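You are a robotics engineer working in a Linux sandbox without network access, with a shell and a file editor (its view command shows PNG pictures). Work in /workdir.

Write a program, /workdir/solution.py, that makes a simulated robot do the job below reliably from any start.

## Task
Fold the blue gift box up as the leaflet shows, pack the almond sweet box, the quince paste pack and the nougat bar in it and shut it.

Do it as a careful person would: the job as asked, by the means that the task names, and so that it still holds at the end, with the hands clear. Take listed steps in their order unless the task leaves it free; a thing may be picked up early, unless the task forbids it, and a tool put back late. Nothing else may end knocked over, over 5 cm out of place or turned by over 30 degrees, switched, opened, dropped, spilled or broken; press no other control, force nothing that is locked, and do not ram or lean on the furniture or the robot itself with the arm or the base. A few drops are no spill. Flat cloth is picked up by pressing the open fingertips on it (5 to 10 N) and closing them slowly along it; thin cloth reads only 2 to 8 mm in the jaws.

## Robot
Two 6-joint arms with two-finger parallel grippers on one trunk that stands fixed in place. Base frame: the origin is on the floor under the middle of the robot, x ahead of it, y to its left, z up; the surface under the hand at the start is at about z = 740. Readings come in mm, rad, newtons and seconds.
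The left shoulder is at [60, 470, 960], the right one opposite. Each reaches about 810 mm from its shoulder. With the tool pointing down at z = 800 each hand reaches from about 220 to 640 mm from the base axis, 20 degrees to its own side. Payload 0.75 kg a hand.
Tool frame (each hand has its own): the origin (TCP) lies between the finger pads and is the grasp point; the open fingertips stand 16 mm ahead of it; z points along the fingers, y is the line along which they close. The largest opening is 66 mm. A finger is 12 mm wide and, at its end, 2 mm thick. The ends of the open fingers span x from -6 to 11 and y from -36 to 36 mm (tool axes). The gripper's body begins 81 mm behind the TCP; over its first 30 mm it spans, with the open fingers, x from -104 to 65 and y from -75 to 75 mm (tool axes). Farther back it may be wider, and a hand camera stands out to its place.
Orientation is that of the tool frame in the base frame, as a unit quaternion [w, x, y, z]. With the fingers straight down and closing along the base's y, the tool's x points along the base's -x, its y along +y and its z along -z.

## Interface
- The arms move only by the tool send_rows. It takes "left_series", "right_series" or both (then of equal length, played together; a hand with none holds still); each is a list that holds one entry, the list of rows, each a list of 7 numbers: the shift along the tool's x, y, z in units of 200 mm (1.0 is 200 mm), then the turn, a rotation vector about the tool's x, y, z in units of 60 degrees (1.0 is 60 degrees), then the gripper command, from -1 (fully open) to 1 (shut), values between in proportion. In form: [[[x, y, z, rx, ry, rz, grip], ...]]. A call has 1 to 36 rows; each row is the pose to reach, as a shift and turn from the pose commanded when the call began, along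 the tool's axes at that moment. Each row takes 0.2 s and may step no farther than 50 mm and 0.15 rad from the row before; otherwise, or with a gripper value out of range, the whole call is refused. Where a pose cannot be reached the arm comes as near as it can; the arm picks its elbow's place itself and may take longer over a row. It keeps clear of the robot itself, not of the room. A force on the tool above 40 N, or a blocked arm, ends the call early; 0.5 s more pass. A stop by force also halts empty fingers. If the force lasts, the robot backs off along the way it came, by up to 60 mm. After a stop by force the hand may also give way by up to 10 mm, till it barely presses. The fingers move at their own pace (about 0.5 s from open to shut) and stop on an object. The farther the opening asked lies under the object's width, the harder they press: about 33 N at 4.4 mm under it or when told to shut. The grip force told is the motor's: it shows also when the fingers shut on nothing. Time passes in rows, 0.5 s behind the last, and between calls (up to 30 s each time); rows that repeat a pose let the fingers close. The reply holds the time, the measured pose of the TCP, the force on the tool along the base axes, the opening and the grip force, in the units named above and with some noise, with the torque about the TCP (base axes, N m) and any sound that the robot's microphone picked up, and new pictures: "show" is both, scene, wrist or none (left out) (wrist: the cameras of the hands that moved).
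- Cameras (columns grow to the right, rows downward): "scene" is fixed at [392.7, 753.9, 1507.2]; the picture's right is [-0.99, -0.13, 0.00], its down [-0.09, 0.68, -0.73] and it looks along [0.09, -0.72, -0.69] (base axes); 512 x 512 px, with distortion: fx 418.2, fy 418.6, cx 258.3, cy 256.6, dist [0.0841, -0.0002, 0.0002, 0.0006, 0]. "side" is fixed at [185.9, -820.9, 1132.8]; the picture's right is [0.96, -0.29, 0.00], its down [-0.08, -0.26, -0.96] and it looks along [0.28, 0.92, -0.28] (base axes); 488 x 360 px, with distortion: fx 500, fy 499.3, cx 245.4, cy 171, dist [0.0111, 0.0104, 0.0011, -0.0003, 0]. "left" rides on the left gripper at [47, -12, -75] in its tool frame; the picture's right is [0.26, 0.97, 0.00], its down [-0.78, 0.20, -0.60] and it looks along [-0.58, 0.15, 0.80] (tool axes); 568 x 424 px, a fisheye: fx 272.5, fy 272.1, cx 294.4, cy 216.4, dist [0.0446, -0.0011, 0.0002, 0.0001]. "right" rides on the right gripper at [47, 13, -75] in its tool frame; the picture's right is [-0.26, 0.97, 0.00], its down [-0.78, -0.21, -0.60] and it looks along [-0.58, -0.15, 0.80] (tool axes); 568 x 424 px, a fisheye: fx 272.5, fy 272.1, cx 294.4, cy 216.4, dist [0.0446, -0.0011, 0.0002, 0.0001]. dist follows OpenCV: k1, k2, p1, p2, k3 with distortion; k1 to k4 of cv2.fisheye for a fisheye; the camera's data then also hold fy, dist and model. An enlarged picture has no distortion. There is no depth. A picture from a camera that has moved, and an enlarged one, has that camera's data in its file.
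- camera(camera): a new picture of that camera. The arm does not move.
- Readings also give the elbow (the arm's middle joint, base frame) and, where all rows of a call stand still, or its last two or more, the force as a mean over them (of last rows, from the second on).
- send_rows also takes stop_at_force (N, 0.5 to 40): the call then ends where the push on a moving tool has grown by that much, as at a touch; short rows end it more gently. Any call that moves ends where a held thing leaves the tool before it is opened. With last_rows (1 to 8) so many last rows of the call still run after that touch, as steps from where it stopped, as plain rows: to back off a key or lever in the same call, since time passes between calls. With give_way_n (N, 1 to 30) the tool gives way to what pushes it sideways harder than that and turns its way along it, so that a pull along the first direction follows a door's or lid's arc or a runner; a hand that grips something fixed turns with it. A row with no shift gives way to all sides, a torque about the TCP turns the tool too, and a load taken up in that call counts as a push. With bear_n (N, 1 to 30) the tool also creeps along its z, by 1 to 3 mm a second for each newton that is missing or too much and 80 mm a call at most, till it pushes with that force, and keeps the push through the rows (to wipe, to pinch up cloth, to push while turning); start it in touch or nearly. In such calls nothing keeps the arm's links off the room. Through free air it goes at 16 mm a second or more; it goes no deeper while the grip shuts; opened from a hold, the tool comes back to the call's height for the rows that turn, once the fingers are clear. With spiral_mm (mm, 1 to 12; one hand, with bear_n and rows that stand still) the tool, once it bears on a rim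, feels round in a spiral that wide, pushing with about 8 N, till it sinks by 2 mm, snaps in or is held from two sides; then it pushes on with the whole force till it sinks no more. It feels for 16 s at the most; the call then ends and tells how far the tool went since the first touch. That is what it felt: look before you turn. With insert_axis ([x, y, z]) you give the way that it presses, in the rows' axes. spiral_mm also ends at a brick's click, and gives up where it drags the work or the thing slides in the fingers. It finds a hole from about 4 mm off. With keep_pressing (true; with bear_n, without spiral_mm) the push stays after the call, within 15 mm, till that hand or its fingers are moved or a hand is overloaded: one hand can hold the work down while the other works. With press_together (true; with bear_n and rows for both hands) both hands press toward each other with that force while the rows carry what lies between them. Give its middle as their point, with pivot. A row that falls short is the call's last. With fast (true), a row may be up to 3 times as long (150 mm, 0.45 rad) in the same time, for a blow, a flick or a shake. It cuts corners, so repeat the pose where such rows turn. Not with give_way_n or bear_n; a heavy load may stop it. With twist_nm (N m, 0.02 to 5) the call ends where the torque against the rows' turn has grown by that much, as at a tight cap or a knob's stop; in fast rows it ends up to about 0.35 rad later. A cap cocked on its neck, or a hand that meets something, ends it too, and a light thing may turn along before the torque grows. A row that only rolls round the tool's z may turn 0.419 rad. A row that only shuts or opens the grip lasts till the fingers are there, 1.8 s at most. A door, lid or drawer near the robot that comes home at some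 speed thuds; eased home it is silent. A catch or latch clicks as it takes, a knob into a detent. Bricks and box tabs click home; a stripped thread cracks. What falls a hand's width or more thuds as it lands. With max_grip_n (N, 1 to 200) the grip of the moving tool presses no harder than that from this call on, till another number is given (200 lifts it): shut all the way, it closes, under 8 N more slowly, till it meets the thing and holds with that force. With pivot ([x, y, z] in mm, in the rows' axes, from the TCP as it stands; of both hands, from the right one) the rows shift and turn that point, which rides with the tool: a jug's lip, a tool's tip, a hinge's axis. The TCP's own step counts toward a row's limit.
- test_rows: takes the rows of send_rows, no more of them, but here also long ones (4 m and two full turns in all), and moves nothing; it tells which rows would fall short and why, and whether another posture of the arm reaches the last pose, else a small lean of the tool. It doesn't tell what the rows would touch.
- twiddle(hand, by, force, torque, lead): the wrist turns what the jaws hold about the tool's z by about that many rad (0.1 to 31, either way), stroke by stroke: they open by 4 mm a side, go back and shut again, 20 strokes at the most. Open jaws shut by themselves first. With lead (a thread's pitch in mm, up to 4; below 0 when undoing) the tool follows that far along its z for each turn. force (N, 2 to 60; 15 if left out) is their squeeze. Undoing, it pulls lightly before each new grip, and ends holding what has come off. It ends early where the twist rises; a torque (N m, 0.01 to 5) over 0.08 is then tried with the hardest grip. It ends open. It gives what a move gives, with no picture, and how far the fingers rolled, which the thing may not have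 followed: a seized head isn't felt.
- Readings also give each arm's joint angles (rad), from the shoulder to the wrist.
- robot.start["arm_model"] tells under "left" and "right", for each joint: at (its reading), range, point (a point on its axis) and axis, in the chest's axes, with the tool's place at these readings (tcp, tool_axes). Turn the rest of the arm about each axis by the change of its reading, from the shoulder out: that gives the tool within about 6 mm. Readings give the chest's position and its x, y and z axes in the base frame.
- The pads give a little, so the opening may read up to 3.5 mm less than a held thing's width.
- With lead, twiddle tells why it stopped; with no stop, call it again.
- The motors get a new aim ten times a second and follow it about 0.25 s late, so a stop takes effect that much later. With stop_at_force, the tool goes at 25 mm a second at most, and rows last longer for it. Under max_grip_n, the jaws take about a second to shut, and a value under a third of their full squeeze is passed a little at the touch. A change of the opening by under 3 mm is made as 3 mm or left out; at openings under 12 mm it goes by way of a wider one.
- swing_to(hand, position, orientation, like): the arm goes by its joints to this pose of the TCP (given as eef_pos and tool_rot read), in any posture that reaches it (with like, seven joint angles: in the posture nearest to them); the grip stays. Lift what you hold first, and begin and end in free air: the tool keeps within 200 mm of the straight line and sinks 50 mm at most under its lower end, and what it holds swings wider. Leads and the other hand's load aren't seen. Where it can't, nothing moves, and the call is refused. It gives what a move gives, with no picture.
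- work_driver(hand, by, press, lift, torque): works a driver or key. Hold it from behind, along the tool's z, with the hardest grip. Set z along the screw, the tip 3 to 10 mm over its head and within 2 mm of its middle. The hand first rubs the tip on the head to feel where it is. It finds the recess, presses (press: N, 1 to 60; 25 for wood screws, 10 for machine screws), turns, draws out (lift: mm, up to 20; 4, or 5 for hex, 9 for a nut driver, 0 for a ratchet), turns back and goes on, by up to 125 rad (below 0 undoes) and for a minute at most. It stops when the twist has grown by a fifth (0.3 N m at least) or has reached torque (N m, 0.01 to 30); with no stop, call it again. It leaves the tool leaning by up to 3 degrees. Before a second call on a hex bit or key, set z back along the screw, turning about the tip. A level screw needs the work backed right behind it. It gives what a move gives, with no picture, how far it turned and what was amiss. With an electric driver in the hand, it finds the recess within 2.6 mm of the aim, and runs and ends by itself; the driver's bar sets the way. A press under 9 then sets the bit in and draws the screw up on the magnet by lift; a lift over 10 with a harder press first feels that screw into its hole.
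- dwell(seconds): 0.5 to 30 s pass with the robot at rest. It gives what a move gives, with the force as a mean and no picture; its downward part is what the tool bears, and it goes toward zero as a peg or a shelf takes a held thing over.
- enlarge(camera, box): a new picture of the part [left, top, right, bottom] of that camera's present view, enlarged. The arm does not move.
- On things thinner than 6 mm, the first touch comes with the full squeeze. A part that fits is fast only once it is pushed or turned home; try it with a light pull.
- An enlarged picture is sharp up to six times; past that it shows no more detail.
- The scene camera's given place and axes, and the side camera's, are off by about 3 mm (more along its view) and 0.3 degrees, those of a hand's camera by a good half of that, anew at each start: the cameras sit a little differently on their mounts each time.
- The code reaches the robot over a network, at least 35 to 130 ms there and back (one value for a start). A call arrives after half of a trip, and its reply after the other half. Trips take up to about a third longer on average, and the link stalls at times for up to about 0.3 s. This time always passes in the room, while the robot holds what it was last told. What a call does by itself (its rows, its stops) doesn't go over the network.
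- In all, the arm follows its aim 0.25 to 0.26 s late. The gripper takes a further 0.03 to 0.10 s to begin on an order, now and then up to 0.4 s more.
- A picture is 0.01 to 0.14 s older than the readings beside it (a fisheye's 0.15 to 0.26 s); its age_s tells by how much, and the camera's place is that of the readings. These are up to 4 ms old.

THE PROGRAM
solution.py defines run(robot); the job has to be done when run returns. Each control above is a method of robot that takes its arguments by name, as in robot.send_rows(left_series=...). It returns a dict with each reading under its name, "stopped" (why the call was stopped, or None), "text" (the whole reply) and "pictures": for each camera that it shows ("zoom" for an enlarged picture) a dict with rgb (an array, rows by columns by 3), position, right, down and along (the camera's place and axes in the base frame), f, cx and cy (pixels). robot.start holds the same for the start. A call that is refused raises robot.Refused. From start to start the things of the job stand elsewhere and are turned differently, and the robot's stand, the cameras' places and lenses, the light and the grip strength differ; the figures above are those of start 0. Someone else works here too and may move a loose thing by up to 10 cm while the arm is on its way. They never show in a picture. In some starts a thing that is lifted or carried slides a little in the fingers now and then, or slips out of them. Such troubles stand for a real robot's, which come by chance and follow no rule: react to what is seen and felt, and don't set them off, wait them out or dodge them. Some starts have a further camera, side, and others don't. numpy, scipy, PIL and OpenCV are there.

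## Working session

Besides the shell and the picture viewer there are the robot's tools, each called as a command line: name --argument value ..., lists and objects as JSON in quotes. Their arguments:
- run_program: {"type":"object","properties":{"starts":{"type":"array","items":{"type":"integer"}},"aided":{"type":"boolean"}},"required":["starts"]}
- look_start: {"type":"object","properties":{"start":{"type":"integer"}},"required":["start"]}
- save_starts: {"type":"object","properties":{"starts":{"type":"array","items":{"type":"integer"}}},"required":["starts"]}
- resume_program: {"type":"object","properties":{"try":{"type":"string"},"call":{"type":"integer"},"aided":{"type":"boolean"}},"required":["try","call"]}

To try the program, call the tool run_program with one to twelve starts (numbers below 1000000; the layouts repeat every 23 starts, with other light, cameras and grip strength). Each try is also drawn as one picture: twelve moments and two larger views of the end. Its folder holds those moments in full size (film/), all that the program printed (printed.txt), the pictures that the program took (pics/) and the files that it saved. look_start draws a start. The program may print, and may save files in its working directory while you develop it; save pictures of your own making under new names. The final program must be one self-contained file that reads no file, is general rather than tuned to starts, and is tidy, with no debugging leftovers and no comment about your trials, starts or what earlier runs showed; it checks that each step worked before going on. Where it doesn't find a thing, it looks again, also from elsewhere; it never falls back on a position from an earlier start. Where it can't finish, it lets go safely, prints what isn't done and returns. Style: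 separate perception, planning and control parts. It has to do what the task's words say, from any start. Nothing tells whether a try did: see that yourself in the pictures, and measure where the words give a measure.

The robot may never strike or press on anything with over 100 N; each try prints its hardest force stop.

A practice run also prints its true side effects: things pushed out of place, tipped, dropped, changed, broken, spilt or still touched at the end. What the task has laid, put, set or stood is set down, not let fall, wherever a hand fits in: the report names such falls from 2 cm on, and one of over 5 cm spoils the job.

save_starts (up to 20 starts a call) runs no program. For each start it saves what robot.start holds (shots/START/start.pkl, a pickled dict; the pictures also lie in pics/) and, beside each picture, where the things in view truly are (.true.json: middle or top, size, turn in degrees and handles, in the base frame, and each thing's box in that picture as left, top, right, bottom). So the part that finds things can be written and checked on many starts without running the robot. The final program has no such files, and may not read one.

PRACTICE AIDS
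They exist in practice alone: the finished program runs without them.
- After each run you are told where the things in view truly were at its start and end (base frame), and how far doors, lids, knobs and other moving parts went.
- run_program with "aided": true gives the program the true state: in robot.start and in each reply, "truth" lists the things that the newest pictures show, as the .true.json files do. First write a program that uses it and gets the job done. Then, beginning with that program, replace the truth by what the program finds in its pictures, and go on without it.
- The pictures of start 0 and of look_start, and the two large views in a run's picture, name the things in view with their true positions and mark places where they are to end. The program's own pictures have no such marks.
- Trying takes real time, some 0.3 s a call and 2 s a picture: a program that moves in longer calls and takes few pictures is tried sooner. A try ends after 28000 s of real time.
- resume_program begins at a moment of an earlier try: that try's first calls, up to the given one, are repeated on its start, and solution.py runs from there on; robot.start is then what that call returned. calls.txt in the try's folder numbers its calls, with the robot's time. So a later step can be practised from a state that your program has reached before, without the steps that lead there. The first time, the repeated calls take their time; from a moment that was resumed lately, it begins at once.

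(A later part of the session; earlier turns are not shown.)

```bash
cd /workdir; cat src/work.py src/dev.py
```

```text
# ---------------------------------------------------------------- control: moves that all steps share
HOLD_FORCE = 26.0


class Hands:
    """Both arms, and what is known of the box."""

    def __init__(self, robot):
        self.link = Link(robot)
        self.left, self.right = Arm(self.link, "left"), Arm(self.link, "right")
        self.left.other, self.right.other = self.right, self.left
        self.box = on_table(350, 150, 0)
        self.angles = dict.fromkeys(PANELS, 0.0)  # of the creases, as expected after the last move
        self.seen = dict(self.angles)  # and as at the last look
        self.locked = set()  # panels that can no longer move
        self.pressed = set()  # sides whose tabs have been pressed home
        self.contents = {}  # the places of the packed items in the box frame
        self.pictures = []  # of the last look
        self.holder = None  # the arm that holds the box
        self.false_alarm = False

    def view(self, arm, hidden=()):
        packed = [apply(self.box @ place, item_corners(name, 3)) for name, place in self.contents.items()]
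        return BoxView(arm.look(), [*arm.other.bodies(), *packed, *hidden])

    def look(self):
        """Measures where the box is and how far its panels are folded."""
        held = self.holder is not None
        if self.holder is self.left:
            self.let_go()
        before = {name: angle for name, angle in self.seen.items() if abs(angle - self.angles[name]) > 10}
        free = [name for name in PANELS if name in before or abs(self.angles[name]) > 5 and name not in self.locked]
        views, agreement = [], 0
        for goal in box_views(self.left.chain, self.right.goal, self.box, self.angles):
            self.fly(self.left, goal, gap=FULL_GAP)
            views.append(self.view(self.left))
            if len(views) > 1:
                box, angles, agreement = track_box(views, self.box, self.angles, free, before, held)
                if agreement > 0.9:
                    break
        if agreement < 0.7:
            raise Trouble("the box cannot be made out")
        self.false_alarm &= apart(box, self.box) < 8
        self.box, self.angles, self.seen = box, angles, dict(angles)
        self.pictures = [view.picture for view in views]

    def glance(self, arm, hidden=()):
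        """Makes sure, just before a touch, that a box which no hand holds is still where it was."""
        if self.holder is None and not self.false_alarm:
            agreement, area = self.view(arm, hidden).agreement(self.box, self.angles)
            if area > 3000 and agreement < 0.8:
                self.false_alarm = True
                raise Mishap("the box seems to have been moved")
        self.false_alarm = False

    def fly(self, arm, goal, then=(), **options):
        """Takes a hand to a pose in free air, over the box and the board."""
        obstacles = np.vstack([box_points(self.box, self.angles), box_points(self.box, self.seen), BOARD_SIDE])
        arm.move([*arched(arm.route(goal), obstacles), goal, *then], **options)

    def approach(self, arm, before, pose, gap):
        """Takes a hand to a pose at the box, by way of one before it."""
        self.fly(arm, before, gap=gap)
        self.glance(arm)
        arm.move(pose)

    def park(self, arm):
        if np.linalg.norm((arm.goal - parked(arm.name))[:3, 3]) > 20:
            self.fly(arm, parked(arm.name), gap=FULL_GAP)

    def take(self, arm, hold, gap=30, from_above=False):
        """Grips a panel; hold is the hand's pose in the box frame."""
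        pose = self.box @ hold
        self.approach(arm, raised(pose, 50) if from_above else drawn_back(pose, 45), pose, gap)
        arm.settle()
        arm.jaws(0, rows=4)
        if not 1 < arm.gap < 13:
            raise Mishap("the jaws have not shut on the card")

    def release(self, arm, by):
        arm.jaws(30)
        arm.move(drawn_back(arm.goal, by))

    def lift_off(self, arm, by=90):
        arm.move([arm.goal, raised(arm.goal, 12), drawn_back(raised(arm.goal, 12), by)])

    def hold_down(self, arm, spot):
        """Presses the floor to the table with shut fingers, so that the box cannot slide."""
        if self.holder is not arm:
            self.make_room(arm)
            pose = self.box @ spot
            self.approach(arm, drawn_back(pose, 110), raised(pose, 6), 0)
            arm.bear(pose, HOLD_FORCE)
            self.holder = arm

    def hold_front(self, arm, v=-22, force=8):
        """Grips the front wall and presses it down."""
        if self.holder is not arm:
            self.make_room(arm)
            self.take(arm, front_grip(arm.name, v), from_above=True)
            arm.move(arm.goal, push=-force * EZ)
            self.holder = arm

    def make_room(self, arm):
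        self.let_go()
        self.park(arm.other)

    def let_go(self):
        """The hand that holds the box leaves it."""
        arm, self.holder = self.holder, None
        if arm is None:
            return
        if arm.height < 15:
            self.lift_off(arm)
        else:
            arm.move(arm.goal)
            arm.jaws(30)
            arm.move([raised(arm.goal, 40), frame(pos=60 * EZ - 10 * self.box[:3, 0]) @ arm.goal])
        if arm is self.right:
            self.park(arm)

    def withdraw(self):
        """After a mishap: a hand that was at work opens and backs away."""
        for arm in (self.left, self.right):
            if arm is not self.holder:
                arm.forget_aim()
                arm.jaws(np.clip(arm.gap + 12, 30, FULL_GAP), max_grip_n=200)
                for back, up in ((25, 5), (40, 25)) if arm.height < 200 else ():
                    try:
                        arm.move(raised(drawn_back(arm.goal, back), up), step=12)
                    except Mishap:
                        arm.jaws(FULL_GAP)
        if self.holder is not self.right:
            self.park(self.right)

    def clear_hands(self):
        self.let_go()
        for arm in (self.left, self.right):
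            self.park(arm)

    def give_up(self):
        """Lets go of everything, as far as that can be done."""
        for step in (self.withdraw, self.clear_hands):
            try:
                step()
            except (Mishap, Trouble) as trouble:
                print(f"Letting go: {trouble}")

    def drag(self, places):
        """Slides the flat blank under the fingertips of both hands."""
        way, ways, pushes = [self.box] + spaced(self.box, places, 12, 0.08), {}, {}
        spots = drag_spots((self.left.chain, self.right.chain), way)
        for arm, spot in zip((self.left, self.right), spots):
            track = np.array([apply(place, spot) for place in way])
            start, *ways[arm] = (dragging(arm.chain, point) for point in track)
            self.approach(arm, raised(start, 60), raised(start, 6), 0)
            push = arm.bear(start, 17)
            pushes[arm] = [5.5 * step / max(np.linalg.norm(step), 2) - push * EZ for step in np.diff(track, axis=0)]
            self.holder = self.left
        self.holder = None
        try:
            move_together(ways, pushes)
        finally:
            self.box = place_from(spots, [apply(arm.pose, TIP * EZ) for arm in ways])
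        move_together({arm: [raised(arm.goal, up) for up in (0, 0, 5, 12, 30)] for arm in ways},
                      {arm: [share * arm.push[2] * EZ for share in (1, 0.3, 0, 0, 0)] for arm in ways})
        self.park(self.right)

    def slide(self, arm, hold, places):
        """Grips a wall from above, and leads the box over the table."""
        self.take(arm, hold, gap=34, from_above=True)
        try:
            arm.move([place @ hold for place in spaced(self.box, places, 25, 0.1)], stay=1, carrying=True)
        finally:
            self.box = levelled(arm.pose @ inv(hold))
        self.holder = arm
        self.let_go()

    def bring(self, station):
        """Brings the box to a station, unless it is near there, by whatever can be held of it so far."""
        flat = self.angles["front"] < 45
        for tolerance in (12, 10, 12, 16, 20):
            places = way_to(station, self.box)
            if apart(self.box, places[-1]) < tolerance * (1.6 if flat else 1) or self.contents and self.angles["lid"] > 15:
                return
            if "left outer" in self.locked:
                self.make_room(self.right)
                self.slide(self.right, front_grip("right", 25), places)
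            else:
                self.make_room(self.left)
                if "right outer" in self.locked:
                    self.slide(self.left, side_grip(), places)
                elif flat:
                    self.drag(places)
                else:
                    self.slide(self.left, gripping("front", self.angles, (-97, 35), (1, 0)), places)
            self.look()
        raise Trouble("the box cannot be brought to where the hands reach it")


# ================================================================ DEV
import pickle, base64, time, traceback
np.set_printoptions(precision=1, suppress=True, linewidth=200)
import builtins, os
def print(*a,**k):
    if os.getcwd()=='/tmp/dry' or os.getcwd()=='/workdir': return builtins.print(*a,**k)
    with open('log.txt','a') as f: builtins.print(*a,**k,file=f)
def note(*a): print(*[round(float(x),1) if isinstance(x,(float,np.floating)) else x for x in a])
class Proxy:
    def __init__(s, r, n=0): s.r=r; s.n=n; s.start=r.start; s.Refused=r.Refused; s.last=r.start; s.trace=False; s.job=None
    def __getattr__(s, k):
        f=getattr(s.r,k)
        def g(**kw):
            s.n+=1; out=f(**kw)
            if 'truth' in out: s.last=out
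            for l in out['text'].split('\n'):
                if any(w in l.lower() for w in('sound','click','heard','thud','short','buckl')): print('   !',s.n,l[:90])
            if out.get('stopped') and 'left the tool' not in out['stopped']: print('   stop',s.n,out['stopped'][11:75])
            return out
        return g
def short(n): return ''.join(w[0] for w in n.split()).upper() if ' ' in n else n
TN={'front wall':'front','back wall':'back','wall top':'rim','outer wall':'outer','inner wall':'inner','lid wing':'wing','tuck flap':'tuck'}
def truth_angles(j):
    o={}
    for t in j.robot.last.get('truth',[]):
        if 'now' in t:
            n=t['name'].replace('blue gift box ','')
            for a,b in TN.items(): n=n.replace(a,b)
            o[n]=t['now']
    return o
def truth_box(j):
    T={t['name']:t for t in j.robot.last.get('truth',[])}; t=T.get('blue gift box')
    if t is None: return None,0
    ax=[(np.degrees(np.arctan2(T[k]['axis'][1],T[k]['axis'][0]))+d) for k,d in(('blue gift box front wall',-90),('blue gift box back wall',90),('blue gift box left outer wall',0)) if k in T]
    y=t['yaw']+90; y=y+np.mean([wrap(a-y) for a in ax]) if ax else y
    return on_table(t['centre'][0],t['centre'][1],y),t['tilt']
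def sync(j):
    B,_=truth_box(j); j.box=j.G@B; j.angles.update({k:v for k,v in truth_angles(j).items() if k in PANELS})
TITEMS={}
def true_item(j,name):
    name=name.split()[0]
    for t in j.robot.last.get('truth',[]):
        if t['name'].startswith(name): TITEMS[name]=t
    t=TITEMS.get(name) or {'almond':dict(centre=[588,-241,761],size=[80,45,18],yaw=-126),'quince':dict(centre=[520,-186,761],size=[70,40,18],yaw=-135),'nougat':dict(centre=[457,-137,762],size=[95,30,20],yaw=-125)}[name]
    return j.G@frame(pos=[0,0,t['centre'][2]-t['size'][2]/2-740])@on_table(*t['centre'][:2],t['yaw']),t['size']
def items(j):
    B=truth_box(j)[0]
    if B is not None: print('   items',[(t['name'][0],*apply(inv(B),t['centre']).round().tolist(),round(wrap(2*(t['yaw']-yaw_of(B)))/2),t['tilt']) for t in j.robot.last.get('truth',[]) if t['name'][:6] in('almond','quince','nougat')])
SEEN={}
def say(j,arm,tag='',across=0):
    B,tilt=truth_box(j); A=truth_angles(j); d=inv(j.box)@getattr(j,'G',np.eye(4))@B if B is not None else np.eye(4)
    print(f'#{j.robot.n}',tag,arm.name[0],apply(inv(j.box)@arm.pose,[0,across*arm.side*arm.gap/2,TIP]),'F',(j.box[:3,:3].T@arm.force).round(0).astype(int),'g%.0f/%.1f'%(arm.gap,j.readings[arm.name+'_grasp_force']),
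          'dB',np.r_[d[:2,3],yaw_of(d)].round(0).astype(int),'t%.0f'%tilt if tilt else '',' '.join(f'{short(k)}={v:.0f}' for k,v in sorted(A.items()) if abs(v-SEEN.get(k,0))>1.5))
    SEEN.update({k:v for k,v in A.items() if abs(v-SEEN.get(k,0))>1.5})
def save(j,name):
    st={k:v for k,v in j.__dict__.items() if k not in('link','left','right','holder','pictures')}; st['holder']=j.holder and j.holder.name
    arms={a.name:{k:v for k,v in a.__dict__.items() if k not in('link','readings','chain','other')} for a in(j.left,j.right)}
    R=j.link.robot; start={k:R.start[k] for k in('arm_model','chest position')}; start['pictures']={h:{**R.start['pictures'][h],'rgb':np.zeros((424,568,0))} for h in HANDS}
    st['clicks']=j.link.clicks
    pickle.dump((R.n,st,arms,start,{k:v for k,v in j.link.readings.items() if k not in('pictures','truth','text')}),open(f'state_{name}.pkl','wb'))
def shot(j,cam='side',c=(0,0,50),r=170):
    d=j.cams.get(cam) or j.cams['scene']; cam=cam if cam in j.cams else 'scene'; p=Picture(d); x,y=p.project(apply(j.box,c)); k=p.focal[0]*r/np.linalg.norm(apply(j.box,c)-p.pose[:3,3]); w,h=p.size
    j.robot.enlarge(camera=cam,box=[int(max(0,x-k)),int(max(0,y-k*h/w)),int(min(w,x+k)),int(min(h,y+k*h/w))])
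_move=Arm.move; TRACE=set()
def move(self,goals,*a,**k):
    r=_move(self,goals,*a,**k)
    if not TRACE: return
    import inspect
    f=inspect.stack(0)[1]
    if f.function in TRACE or f.function=='through' and inspect.stack(0)[2].function in TRACE: say(JOB,self,f'{f.function}:{f.lineno-f.frame.f_code.co_firstlineno}')
    return r
Arm.move=move
def trace(*n): TRACE.clear(); TRACE.update(n)
def packed_pic(p): return {**p.__dict__,'rgb':cv2.imencode('.png',p.rgb)[1].tobytes()}
def true_items(j): return {t['name']:(j.G@frame(pos=[0,0,t['centre'][2]-t['size'][2]/2-740])@on_table(*t['centre'][:2],t['yaw']),t['tilt']) for t in j.robot.last.get('truth',[]) if t['name'] in ITEMS}
def record(j,kind,pics,**more):
    B,tilt=truth_box(j); pickle.dump(dict(pics=[packed_pic(p) for p in pics],box=None if B is None else j.G@B,known=truth_angles(j),items=true_items(j),**more),open(f'{kind}_{j.robot.n:04d}.pkl','wb'))
Hands.robot=property(lambda s:s.link.robot); Hands.readings=property(lambda s:s.link.readings); Hands.G=np.eye(4)
_track=track_box; LAST={}
def track_box(views,box,angles,free,before,held):
    out=_track(views,box,angles,free,before,held); LAST.update(views=views,args=(box,dict(angles),free,before,held),out=(out[0],dict(out[1]),out[2])); return out
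_view=Hands.view
def view(j,arm,hidden=()):
    v=_view(j,arm,hidden); v.hidden=[*arm.other.bodies(),*[apply(j.box@p,item_corners(n,3)) for n,p in j.contents.items()],*hidden]; LAST['view']=v; TRUE.update(truth_angles(j)); return v
Hands.view=view; TRUE={}; FALLBACK=False
_look=Hands.look
def look(j):
    t=time.process_time(); TRUE.clear(); LAST.pop('out',None)
    try: _look(j)
    except Trouble:
        if not(FALLBACK and TRUE): raise
    B,tilt=truth_box(j); b,a,s=LAST['out']; free=LAST['args'][2]; txt=''
    if B is not None:
        if not hasattr(j,'gauged'): j.G=b@inv(B); j.gauged=True; txt='G %s'%np.r_[(b-B)[:2,3],yaw_of(j.G)]
        e=inv(j.G@B)@b; txt+=' e(%.0f %.0f %.0f)'%(*e[:2,3],yaw_of(e)); A={k:v for k,v in TRUE.items() if k in PANELS}
        def err(k):
            if k.endswith('inner'): r=k[:-5]+'rim'; return a[k]+a[r]-A[k]-A.get(r,a[r])
            return 0 if k.endswith('rim') or k in j.locked else a[k]-A[k]
        txt+=' t%.0f'%tilt if tilt else ''
        txt+=' '+' '.join(f'{short(k)}={v:.0f}'+(f'({err(k):+.0f})' if abs(err(k))>4 else '') for k,v in sorted(A.items()) if abs(v-SEEN.get(k,0))>4 or abs(err(k))>7); SEEN.update({k:v for k,v in A.items() if abs(v-SEEN.get(k,0))>4})
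        if FALLBACK and(apart(j.G@B,b)>7 or max(abs(err(k)) for k in A)>18 or s<.7):
            txt+=' SYNC'; j.box=j.G@B; j.angles.update(A); j.seen=dict(j.angles)
    else: txt=' '.join(f'{short(k)}={a[k]:.0f}' for k in LAST['args'][3])
    record(j,'look',[v.picture for v in LAST['views']],hidden=[v.hidden for v in LAST['views']],args=LAST['args'],out=LAST['out'],true=dict(TRUE)); save(j,'%04d'%j.robot.n)
    print(f'#{j.robot.n} {b[0,3]:.0f},{b[1,3]:.0f},{yaw_of(b):.0f} {s:.2f}'+('x%d'%len(LAST['views']) if len(LAST['views'])>2 else ''),txt)
Hands.look=look
_glance=Hands.glance
def glance(j,arm,hidden=()):
    LAST.pop('view',None)
    try: _glance(j,arm,hidden)
    finally:
        if 'view' in LAST:
            v=LAST['view']; s,area=v.agreement(j.box,j.angles); record(j,'glance',[v.picture],hidden=[v.hidden],args=(j.box,dict(j.angles)))
            if s<.88: print('   glance %.2f %d'%(s,area))
Hands.glance=glance
def begin(robot):
    if STATE is None:
        j=Job(Proxy(robot)); j.cams={k:{**v,'rgb':np.zeros(v['rgb'].shape[:2]+(0,))} for k,v in robot.start['pictures'].items() if k in('scene','side')}; j.stage=0; return j
    n,st,arms,start,rd=pickle.loads(base64.b64decode(STATE)); p=Proxy(robot,n); p.start={**rd,**robot.start,**start}
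    j=Job(p); j.link.clicks=st.pop('clicks'); j.__dict__.update(st); j.holder=j.holder and getattr(j,j.holder)
    for h in arms: getattr(j,h).__dict__.update(arms[h])
    SEEN.update(j.angles)
    return j
def stages(j,upto=99):
    for i,(what,stage) in enumerate(j.stages()):
        if j.stage<=i<upto: j.stage=i; stage(); j.stage=i+1; print('==',i,'t=%.0f'%j.readings['time_s'])
def run(robot):
    global JOB
    j=JOB=begin(robot)
    try: experiment(j)
    except Trouble as e: print('TROUBLE',e)
    except Exception: print(traceback.format_exc()[-900:])
    if os.path.exists('log.txt'): builtins.print('stage',j.stage,[l[:80] for l in open('log.txt').read().splitlines() if l.startswith(('TROUBLE','Trace','Trying'))][-2:])
```

```bash
cd /workdir; cat src/arm.py
```

```text
# ---------------------------------------------------------------- control
JOINTS = [0, 1, 3, 4, 5, 6]
FULL_GAP = 66.0
TIP = 16.0
TIP_MIDDLE = 2.6
# How far friction keeps each joint from its aim (rad) when it moves up or down.
LAG_UP = np.array([-4.2, -6.7, -9.6, -2.5, 0.0, -5.5]) * 1e-3
LAG_DOWN = np.array([5.3, 17.0, 7.6, 3.5, 4.0, 6.0]) * 1e-3
STIFFNESS = np.array([80, 180, 180, 60, 80, 30]) * 1e3  # of the joints, N mm / rad


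class Mishap(Exception):
    """A move that went wrong. The step may be tried again."""


class Trouble(Exception):
    """A step that cannot be completed."""


class Link:
    """The robot's controls, its latest readings, and the number of clicks that it has heard."""

    def __init__(self, robot):
        self.robot, self.readings, self.clicks = robot, dict(robot.start), 0

    def call(self, control, **arguments):
        try:
            reply = getattr(self.robot, control)(**arguments)
        except self.robot.Refused as refusal:
            raise Mishap(f"{control} was refused: {refusal}") from None
        self.readings.update(reply)
        self.clicks += sum(line.count("click") for line in reply["text"].splitlines() if line.startswith("heard"))
        return reply

    def wait(self, seconds):
        self.call("dwell", seconds=seconds)


class Chain:
    """The kinematics of one arm."""

    def __init__(self, model, chest):
        self.at = np.array(model["at"])[JOINTS]
        self.range = np.array(model["range"])[JOINTS]
        self.points = np.array(model["point"])[JOINTS] + chest
        self.axes = np.array([unit(model["axis"][j]) for j in JOINTS])
        u, _, v = np.linalg.svd(np.array(model["tool_axes"]).T)
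        self.home = frame(u @ v, np.array(model["tcp"]) + chest)

    def links(self, q):
        """The tool's pose, and each joint's point and axis."""
        rot, pos, points, axes = np.eye(3), np.zeros(3), [], []
        for p, a, d in zip(self.points, self.axes, q - self.at):
            points.append(rot @ p + pos)
            axes.append(rot @ a)
            rot = rot @ rot_of(a * d)
            pos = points[-1] - rot @ p
        return frame(rot, pos) @ self.home, np.array(points), np.array(axes)

    def pose(self, q):
        return self.links(q)[0]

    def solve(self, pose, q):
        """The joint angles near q that give the pose, or come nearest to it."""
        q = np.array(q, float)
        for _ in range(40):
            now, points, axes = self.links(q)
            error = np.r_[pose[:3, 3] - now[:3, 3], 200 * vec_of(pose[:3, :3] @ now[:3, :3].T)]
            if np.abs(error).max() < 0.01:
                break
            jac = np.vstack([np.cross(axes, now[:3, 3] - points).T, 200 * axes.T])
            step = np.linalg.solve(jac.T @ jac + 4 * np.eye(6), jac.T @ error)
            q += step * min(1, 0.4 / np.abs(step).max())
            q[2] = max(q[2], 0.15)
        return q

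    def posture(self, pose):
        """The joint angles for a pose, with the elbow up and the wrist not flipped."""
        q = self.solve(pose, self.at)
        if q[4] < 0:
            q = self.solve(pose, q * [1, 1, 1, 1, -1, 1] + [0, 0, 0, np.pi, 0, np.pi])
        return np.radians(wrap(np.degrees(q)))

    def reaches(self, pose, q):
        return (np.linalg.norm(self.pose(q)[:3, 3] - pose[:3, 3]) < 1
                and (q > self.range[:, 0] + 0.04).all() and (q < self.range[:, 1] - 0.04).all())


def spaced(start, goals, step, angle=0.11, least=1):
    """Poses from start through the goals, at most step (mm) and angle (rad) apart."""
    out = []
    for goal in goals:
        length = np.linalg.norm(goal[:3, 3] - start[:3, 3])
        rotation = np.linalg.norm(vec_of(start[:3, :3].T @ goal[:3, :3]))
        n = max(1, least, int(np.ceil(max(length / step, rotation / angle))))
        out += [blend(start, goal, (i + 1) / n) for i in range(n)]
        start = goal
    return out


class Arm:
    """Moves one hand in true coordinates, allowing for joint offsets and friction."""

    def __init__(self, link, name):
        self.link, self.readings, self.name, self.side = link, link.readings, name, SIDE[name]
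        self.chain = Chain(self.readings["arm_model"][name], np.array(self.readings["chest position"]))
        self.offset = np.zeros(6)
        self.mount = np.eye(4)
        self.camera = inv(self.read) @ Picture(self.readings["pictures"][name]).pose
        self.asked_gap = FULL_GAP
        self.other = None
        self.forget_aim()

    def forget_aim(self):
        self.sent, self.goal, self.push, self.lag = self.read, self.pose, np.zeros(3), np.zeros(6)

    def recalibrate(self, offset, mount):
        self.goal = self.chain.pose(self.chain.solve(self.goal, self.q + self.offset) - self.offset + offset)
        self.offset, self.mount = offset, mount

    @property
    def read(self):
        w, x, y, z = self.readings[self.name + "_tool_rot"]
        return frame(Rotation.from_quat([x, y, z, w]).as_matrix(), self.readings[self.name + "_eef_pos"])

    @property
    def q(self):
        return self.chain.solve(self.read, np.array(self.readings[self.name + "_joint angles"])[JOINTS])

    @property
    def pose(self):
        return self.chain.pose(self.q + self.offset)

    @property
    def height(self):
        """Of the fingers' ends over the table."""
        return apply(self.goal, TIP * EZ)[2] - TABLE_Z

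    @property
    def gap(self):
        return self.readings[self.name + "_finger_gap"]

    @property
    def force(self):
        return np.array(self.readings[self.name + "_wrist_force"])

    def series(self, poses, gaps):
        """This hand's argument of send_rows."""
        steps = [inv(self.sent) @ pose for pose in poses]
        return {self.name + "_series": [[[*(d[:3, 3] / 200).tolist(), *(vec_of(d[:3, :3]) / (np.pi / 3)).tolist(),
                                          float(1 - 2 * gap / FULL_GAP)] for d, gap in zip(steps, gaps)]]}

    def send(self, poses, gaps, **options):
        stopped = self.link.call("send_rows", **self.series(poses, gaps), **options)["stopped"]
        self.sent = self.read if stopped else poses[-1]
        if stopped:
            push, self.push = self.push, np.zeros(3)
            self.other.press_again()
            self.push = push
        return stopped

    def lead(self, poses, pushes):
        """What to command so that the hand comes to the given poses and pushes so hard there."""
        q, lag, out = self.q, self.lag, []
        for pose, push in zip(poses, pushes):
            new = self.chain.solve(pose, q + self.offset) - self.offset
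            _, points, axes = self.chain.links(new)
            down = LAG_DOWN.copy()
            down[1] += 7.5e-5 * (np.linalg.norm((points[4] - points[1])[:2]) - 430)
            bend = np.cross(axes, apply(pose, TIP * EZ) - points) @ push / STIFFNESS
            lag = lag + np.clip(np.abs(new - q) / 0.004, 0, 1) * (np.where(new > q, LAG_UP, down) - lag)
            q = new
            out.append(self.chain.pose(q + bend - lag))
        return out, lag

    def move(self, goals, step=35, gap=None, push=None, free=True, stay=0, carrying=False, **options):
        """Goes along straight lines through the goals. A stop on the way is a Mishap.

        gap is the opening of the jaws and push the force of the fingertips, each one in all or
        one for each goal; free says that the hand ends in free air, so that its readings tell
        what was last commanded.
        """
        goals = [goals] if isinstance(goals, np.ndarray) else list(goals)
        widths = np.broadcast_to(self.asked_gap if gap is None else gap, len(goals))
        forces = np.broadcast_to(0.0 if push is None else push, (len(goals), 3))
        poses, gaps, pushes = [], [], []
        for goal, width, force in zip(goals, widths, forces):
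            start, before = (poses[-1], pushes[-1]) if poses else (self.goal, self.push)
            part = spaced(start, [goal], step, least=int(np.linalg.norm(force - before) / 3))
            poses += part
            gaps += [width] * len(part)
            pushes += list(np.linspace(before, force, len(part) + 1)[1:])
        for series in (poses, gaps, pushes):
            series += series[-1:] * stay
        slips = 0
        while poses:
            count = min(len(poses), 30)
            while True:
                led, lag = self.lead(poses[:count], pushes)
                parts = [spaced(a, [b], 48, 0.145) for a, b in zip([self.sent] + led, led)]
                if sum(map(len, parts)) <= 36:
                    break
                count -= 3
            self.asked_gap = gaps[count - 1]
            stopped = self.send(sum(parts, []), [g for g, part in zip(gaps, parts) for _ in part], **options)
            if stopped:
                # Card that yields between the jaws is reported as a thing that has left them.
                slips += 1
                if carrying or slips > 8 or "left the tool" not in stopped:
                    self.forget_aim()
                    raise Mishap(stopped)
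                row = int(re.search(r"row (\d+)", stopped).group(1))
                count = int(np.searchsorted(np.cumsum([len(part) for part in parts]), row))
            else:
                self.goal, self.push, self.lag = poses[count - 1], pushes[count - 1], lag
                if free and push is None:
                    self.sent = blend(self.sent, self.chain.pose(self.q - lag), 0.7)
            poses, gaps, pushes = poses[count:], gaps[count:], pushes[count:]

    def press_again(self):
        """A stop takes back the commands of both hands: this one takes up its push again."""
        self.sent = self.read
        if self.push.any():
            push, self.push = self.push, np.zeros(3)
            self.move(self.goal, push=push)

    def bear(self, pose, force):
        """Sets the fingertips down at pose, and presses till force is read. Returns the push that this takes."""
        push = force / 3.5
        self.move([pose] * 2, push=[-2 * EZ, -push * EZ], step=3)
        push += np.clip(0.8 * (force - self.force[2]), -2, force / 2)
        self.move(pose, push=-push * EZ)
        return push

    def settle(self, within=1.5):
        for _ in range(2):
            if np.linalg.norm(self.pose[:3, 3] - self.goal[:3, 3]) > within:
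                self.move(self.goal, stay=1)

    def route(self, goal):
        """Poses on the way to a goal in free air: the fingers on a straight line, the joints evenly."""
        first, last = self.q + self.offset, self.chain.posture(goal)
        if not self.chain.reaches(goal, last):
            raise Trouble(f"the {self.name} arm does not reach where it has to go")
        start, way = self.goal, []
        n = 2 + int(max(np.abs(last - first).max() / 0.1, np.linalg.norm(goal[:3, 3] - start[:3, 3]) / 33))
        for s in np.linspace(0, 1, n):
            pose = self.chain.pose((1 - s) * first + s * last)
            pose[:3, 3] = (1 - s) * start[:3, 3] + s * goal[:3, 3]
            way.append(pose)
        return way

    def jaws(self, gap, rows=3, **options):
        self.asked_gap = gap
        self.send([self.sent] * rows, [gap] * rows, **options)

    def bodies(self):
        """The corners of convex bodies that cover the hand and the end of the forearm."""
        pose, points, _ = self.chain.links(self.q + self.offset)
        forearm = [cuboid(p - 45, p + 45) for p in (points[4], points[4] + 180 * unit(points[2] - points[4]))]
        parts = [finger_corners(self.gap + 4, side) for side in (1, -1)] + [
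            cuboid((-30, -80, -100), (62, 80, -68)), cuboid((-130, -28, -140), (30, 28, -85)),
            cuboid((-42, -42, -240), (42, 42, -90))]
        return [apply(pose, part) for part in parts] + [np.vstack(forearm)]

    def look(self):
        """A picture from the hand's camera, with the camera's true pose."""
        self.link.wait(0.5)
        picture = Picture(self.link.call("camera", camera=self.name)["pictures"][self.name])
        picture.hand, picture.q, picture.given = self.name, self.q, picture.pose
        picture.tool, picture.gap = self.pose, self.gap
        picture.pose = self.camera_pose(picture.q, picture.given, self.offset, self.mount)
        return picture

    def camera_pose(self, q, given, offset, mount):
        return self.chain.pose(q + offset) @ inv(self.chain.pose(q)) @ given @ mount


def move_together(ways, pushes):
    """Moves the arms in step. Both map each arm to a list; the poses lie close together."""
    link, count = next(iter(ways)).link, len(next(iter(ways.values())))
    for part in (slice(first, first + 30) for first in range(0, count, 30)):
        series = {}
        for arm, way in ways.items():
            led, arm.lag = arm.lead(way[part], pushes[arm][part])
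            series.update(arm.series(led, [arm.asked_gap] * len(led)))
            arm.sent, arm.goal, arm.push = led[-1], way[part][-1], pushes[arm][part][-1]
        stopped = link.call("send_rows", **series)["stopped"]
        if stopped:
            for arm in ways:
                arm.forget_aim()
            raise Mishap(stopped)
```

```bash
cd /workdir; cat src/geo.py src/item.py
```

```text
import re
from collections import namedtuple

import cv2
import numpy as np
from scipy.optimize import least_squares
from scipy.spatial.transform import Rotation

# ---------------------------------------------------------------- geometry
TABLE_Z = 740.0
HANDS = ("left", "right")
SIDE = {"left": 1, "right": -1}
EX, EY, EZ = np.eye(3)


def sd(a):
    return np.sin(np.radians(a))


def cd(a):
    return np.cos(np.radians(a))


def unit(v):
    v = np.asarray(v, float)
    return v / np.linalg.norm(v)


def frame(rot=None, pos=None):
    m = np.eye(4)
    if rot is not None:
        m[:3, :3] = rot
    if pos is not None:
        m[:3, 3] = pos
    return m


def inv(m):
    return frame(m[:3, :3].T, -m[:3, :3].T @ m[:3, 3])


def rot_of(vec):
    return cv2.Rodrigues(np.array(vec, float))[0]


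def vec_of(rot):
    return Rotation.from_matrix(rot).as_rotvec()


def turn(axis, degrees, point=(0, 0, 0)):
    """The turn about the line along axis through point."""
    r, p = rot_of(np.radians(degrees) * unit(axis)), np.asarray(point, float)
    return frame(r, p - r @ p)


def apply(m, pts):
    return np.asarray(pts, float) @ m[:3, :3].T + m[:3, 3]


def aim(z, y):
    """Tool axes with the fingers along z, closing as nearly along y as they can."""
    z, y = unit(z), np.asarray(y, float)
    y = unit(y - z * (y @ z))
    return np.column_stack([np.cross(y, z), y, z])


def blend(a, b, s):
    step = rot_of(s * vec_of(a[:3, :3].T @ b[:3, :3]))
    return frame(a[:3, :3] @ step, (1 - s) * a[:3, 3] + s * b[:3, 3])


def on_table(x, y, yaw):
    return frame(rot_of(np.radians(yaw) * EZ), (x, y, TABLE_Z))


def yaw_of(m):
    return np.degrees(np.arctan2(m[1, 0], m[0, 0]))


def levelled(m):
    return on_table(*m[:2, 3], yaw_of(m))


def wrap(a):
    return (a + 180) % 360 - 180


def cuboid(low, high):
    return np.array(np.meshgrid(*zip(low, high)), float).reshape(3, -1).T


def apart(a, b):
    """How far two places on the table differ, in mm; a turn counts at 150 mm from the middle."""
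    return np.hypot(np.linalg.norm((a - b)[:2, 3]), 150 * np.radians(wrap(yaw_of(a) - yaw_of(b))))


# ---------------------------------------------------------------- the box
# Box frame: origin on the table under the middle of the floor panel, x towards
# the lid, y to the left. Outlines are those of the flat blank; each starts and
# ends on the panel's crease.
CARD = 3.0


def blank_panels():
    """name -> (parent, point on the crease, its direction, outline)."""
    def both(half):
        return half + [(x, -y) for x, y in half[::-1]]

    def corner(cx, cy, r, start, stop, n):
        return [(cx + r * cd(a), cy + r * sd(a)) for a in np.linspace(start, stop, n)]

    ear = [(60, 85), (60, 134), (63.6, 138), (101.3, 138), (115.5, 113.3), (117, 85)]
    wing = [(123, 77.5), (125, 87), (130, 97), (138, 106), (150, 118), (168.7, 131.3),
            (203.7, 131.3), (222.7, 77.5)]
    panels = {
        "floor": (None, (0, 0), EX, both([(-56.5, 88), (56.5, 88)])),
        "front": ("floor", (-56.5, 0), EY, both([(-56.5, 85.5), (-119.3, 85.5)]
                                                + corner(-119.3, 0, 10, 90, 18, 3))),
        "back": ("floor", (56.5, 0), -EY, both([(56.5, 85.5), (120, 85.5)])),
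        "lid": ("back", (120, 0), -EY, both([(120, 77.5), (230, 77.5)])),
        "tuck": ("lid", (230, 0), -EY, both([(230, 73)] + corner(262.4, 49, 24, 90, 0, 5))),
    }
    for hand, s in SIDE.items():
        def add(name, parent, y, outline):
            panels[f"{hand} {name}"] = (parent, (0, s * y), s * EX, [(u, s * v) for u, v in outline])
        add("front ear", "front", 85, [(-u, v) for u, v in ear])
        add("back ear", "back", 85, ear)
        add("outer", "floor", 88, [(-57.7, 88), (-57.7, 151.5), (57.7, 151.5), (57.7, 88)])
        add("rim", f"{hand} outer", 151.5, [(-53.6, 151.5), (-53.6, 158), (53.6, 158), (53.6, 151.5)])
        add("inner", f"{hand} rim", 158, [(-53.6, 158), (-50.7, 220), (50.7, 220), (53.6, 158)])
        add("wing", "lid", 77.5, wing)
    return {name: (parent, np.array([*point, CARD / 2]), axis, np.array(outline, float))
            for name, (parent, point, axis, outline) in panels.items()}


PANELS = blank_panels()


def fold(angles):
    """name -> the motion that takes that panel from the flat blank to its folded place."""
    out = {}
    for name, (parent, point, axis, _) in PANELS.items():
        a = angles.get(name, 0.0)
        out[name] = np.eye(4) if parent is None else out[parent] @ turn(axis, a, point) if a else out[parent]
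    return out


# ---------------------------------------------------------------- cameras
class Picture:
    """A picture with its lens and the camera's given place."""

    def __init__(self, data):
        self.rgb = np.asarray(data["rgb"])
        self.focal = np.array([data["f"], data.get("fy", data["f"])])
        self.centre = np.array([data["cx"], data["cy"]])
        self.dist = data.get("dist")
        self.fisheye = data.get("model") == "fisheye"
        u, _, v = np.linalg.svd(np.column_stack([data["right"], data["down"], data["along"]]))
        self.pose = frame(u @ v, data["position"])
        self.size = np.array(self.rgb.shape[1::-1])

    def pixels(self, pts):
        """Pixels of points given in the camera's own frame."""
        x, y, z = np.moveaxis(pts, -1, 0)
        k = self.dist
        if self.fisheye:
            r = np.hypot(x, y)
            t = np.arctan2(r, z)
            s = t * (1 + t ** 2 * (k[0] + t ** 2 * (k[1] + t ** 2 * (k[2] + t ** 2 * k[3])))) / np.maximum(r, 1e-9)
            u, v = x * s, y * s
        else:
            z = np.maximum(z, 1e-3)
            u, v = np.clip(x / z, -3, 3), np.clip(y / z, -3, 3)
            if k is not None:
                r2 = u * u + v * v
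                g = 1 + r2 * (k[0] + r2 * (k[1] + r2 * k[4]))
                u, v = (u * g + 2 * k[2] * u * v + k[3] * (r2 + 2 * u * u),
                        v * g + k[2] * (r2 + 2 * v * v) + 2 * k[3] * u * v)
        return np.stack([u, v], -1) * self.focal + self.centre

    def project(self, pts):
        return self.pixels(apply(inv(self.pose), pts))

    def holds(self, px, margin=3):
        ok = ((px > margin) & (px < self.size - 1 - margin)).all(-1)
        if self.fisheye:
            ok &= np.linalg.norm(px - self.centre, axis=-1) < 1.1 * self.focal[0] - margin
        return ok

    def sample(self, image, px):
        px = px.astype(np.float32)
        return cv2.remap(image, px[..., 0], px[..., 1], cv2.INTER_LINEAR, borderMode=cv2.BORDER_REPLICATE)


# ---------------------------------------------------------------- perception: the sweets
# Each has a label on top: two rows of lettering, as (half length, lower edge, upper edge), inside a dark
# line. tint is log(red / green), log(green / blue) of the label's paper.
Item = namedtuple("Item", "size rows tint")
ITEMS = {"almond sweet box": Item((80, 45, 18), ((31, 2, 10), (26, -13, -7)), (0.05, 0.48)),
         "quince paste pack": Item((70, 40, 18), ((27, 0, 11), (22, -11, -7)), (0.29, 0.65)),
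         "nougat bar": Item((95, 30, 20), ((36, -2, 10), (31, -9, -4)), (0.02, 0.0))}
LINE = np.array([0.925, 0.834])  # the shares of an item's length and width that the line encloses


def item_corners(name, margin=0):
    """In the item's frame, which has its origin under the item's middle and x along it."""
    length, width, height = ITEMS[name].size
    return cuboid(np.array([-length / 2, -width / 2, 0]) - margin, np.array([length / 2, width / 2, height]) + margin)


def label_maps(picture, plane, half):
    """What a picture shows on a plane, in millimetres so far round its origin: the strength of fine
    dark strokes, and the tint of what lies between them."""
    ticks = np.arange(-half, half + 1.0)
    px = picture.project(apply(plane, np.stack([*np.meshgrid(ticks, ticks), np.zeros(2 * ticks.shape)], -1)))
    rgb = picture.sample(cv2.GaussianBlur(picture.rgb.astype(np.float32), (3, 3), 0.5), px) + 12
    paper = cv2.morphologyEx(rgb, cv2.MORPH_CLOSE, np.ones((5, 5)))
    clear = picture.holds(px) & (picture.sample(finger_mask(picture, 5), px) < 0.5)
    return (1 - rgb[..., 1] / paper[..., 1]) * clear, np.log(paper[..., :2] / paper[..., 1:])


def label_pattern(name):
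    """How dark the label is, millimetre by millimetre."""
    (length, width, _), rows, _ = ITEMS[name]
    x, y = np.abs(np.arange(-(length // 2), length // 2 + 1)), np.arange(-(width // 2), width // 2 + 1)[:, None]
    outside = np.maximum(x - LINE[0] * length / 2, np.abs(y) - LINE[1] * width / 2)
    pattern = np.clip(1 - np.abs(outside), 0, 1)
    for half, low, high in rows:
        pattern += 0.4 * (x <= half) * (y > low) * (y <= high)
    return cv2.GaussianBlur(pattern.astype(np.float32), (0, 0), 1.2)


def spot_item(picture, name, place, reach, yaws=range(0, 360, 4)):
    """Searches round a place, in the plane of its label, for an item. Returns a score (0 to 1) and its place."""
    (length, _, height), _, tint = ITEMS[name]
    half, pattern, best = int(reach + 0.6 * length), label_pattern(name), (0, place)
    ink, tints = label_maps(picture, place @ frame(pos=height * EZ), half)
    alike = np.exp(-np.square((cv2.blur(tints, (15, 15)) - tint) / (0.2, 0.4)).sum(-1) / 2)
    maps = np.dstack([cv2.GaussianBlur(ink, (0, 0), 1.2), 0.4 + 0.6 * alike]).astype(np.float32)
    size, (y, x) = pattern.shape[::-1], np.array(pattern.shape) // 2
    for yaw in yaws:
        ink, alike = cv2.split(cv2.warpAffine(maps, cv2.getRotationMatrix2D((half, half), yaw, 1), maps.shape[:2]))
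        spread = np.sqrt(np.abs(cv2.blur(ink ** 2, size) - cv2.blur(ink, size) ** 2) + 0.015 ** 2)
        match = cv2.matchTemplate(ink, (pattern - pattern.mean()) / pattern.std() / pattern.size, cv2.TM_CCORR)
        _, score, _, at = cv2.minMaxLoc(match * (alike / spread)[y:-y, x:-x])
        if score > best[0]:
            best = (score, place @ turn(EZ, yaw) @ frame(pos=[at[0] + x - half, at[1] + y - half, 0]))
    return best


def fit_item(picture, name, guess, tilting=1.0):
    """An item's pose from its label's line, and the share of that line which fits. It may tilt by
    about so many degrees from the guess."""
    length, width, height = ITEMS[name].size
    x, y = LINE * (length, width) / 2
    points, normals = map(np.array, zip(*edge_points(np.array([(x, y), (-x, y), (-x, -y), (x, -y)]), 2.5)))
    straight = (np.abs(points) < (x - 2, y - 2)).any(1)
    points, normals = (np.c_[a[straight], np.zeros(straight.sum())] for a in (points, normals))
    green, hidden = picture.rgb[..., 1].astype(np.float32) + 12, finger_mask(picture, 1)
    label, spread = guess @ frame(pos=height * EZ), np.array([10, 10, 5, 1.75 * tilting, 1.75 * tilting, 15])
    state, t, eye = np.zeros(6), np.arange(-9, 9.01, 0.25), picture.pose[:3, 3]
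    for reach in (5, 4, 3, 2, 1.5):
        lines = apply(label @ twist(state), points[:, None] + t[:, None] * normals[:, None])
        px = picture.project(lines)
        value = cv2.GaussianBlur(picture.sample(green, px), (5, 1), 1)
        ink = 1 - value / cv2.morphologyEx(value, cv2.MORPH_CLOSE, np.ones((1, 15)))
        peaks = (ink > 0.1) & (ink >= cv2.dilate(ink, np.ones((1, 7)))) & (np.abs(t) <= reach)
        merit = np.where(peaks, np.minimum(ink, 0.3) - 0.03 * np.abs(t - 1), -1)
        i, k = np.arange(len(points)), np.argmax(merit, axis=1)
        showing = picture.holds(px[i, k]) & (picture.sample(hidden, px)[i, k] < 0.5)
        found = peaks[i, k] & showing

        def misfit(s):
            back = inv(label @ twist(s))
            start, ways = apply(back, eye), (lines[i, k][found] - eye) @ back[:3, :3].T
            return ((start - ways * start[2] / ways[:, 2:] - points[found]) * normals[found]).sum(1)

        for _ in range(4):
            r = misfit(state)
            jac = np.stack([(misfit(state + 0.01 * e) - r) / 0.01 for e in np.eye(6)], 1)
            w = 1 / (1 + (r / (reach / 4)) ** 2)
            state = state - np.linalg.solve(jac.T @ (jac * w[:, None]) + np.diag(spread ** -2.0),
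                                            jac.T @ (w * r) + state / spread ** 2)
    fitting = (np.abs(misfit(state)) < 0.7).sum()
    return label @ twist(state) @ frame(pos=-height * EZ), fitting / max(showing.sum(), 0.7 * len(points))


def locate_item(picture, name, guesses, reach, yaws=range(0, 360, 4), tilting=1.0):
    """An item's pose from a near view, or None if it is not within reach of any of the guesses."""
    score, place = max((spot_item(picture, name, guess, reach, yaws) for guess in guesses), key=lambda found: found[0])
    if place[:3, 0] @ guesses[0][:3, 0] < 0:
        place = place @ turn(EZ, 180)
    pose, share = fit_item(picture, name, place, tilting)
    note("   item", name[0], "%.2f %.2f" % (score, share))
    return pose if score > 0.42 and share > 0.6 else None
```

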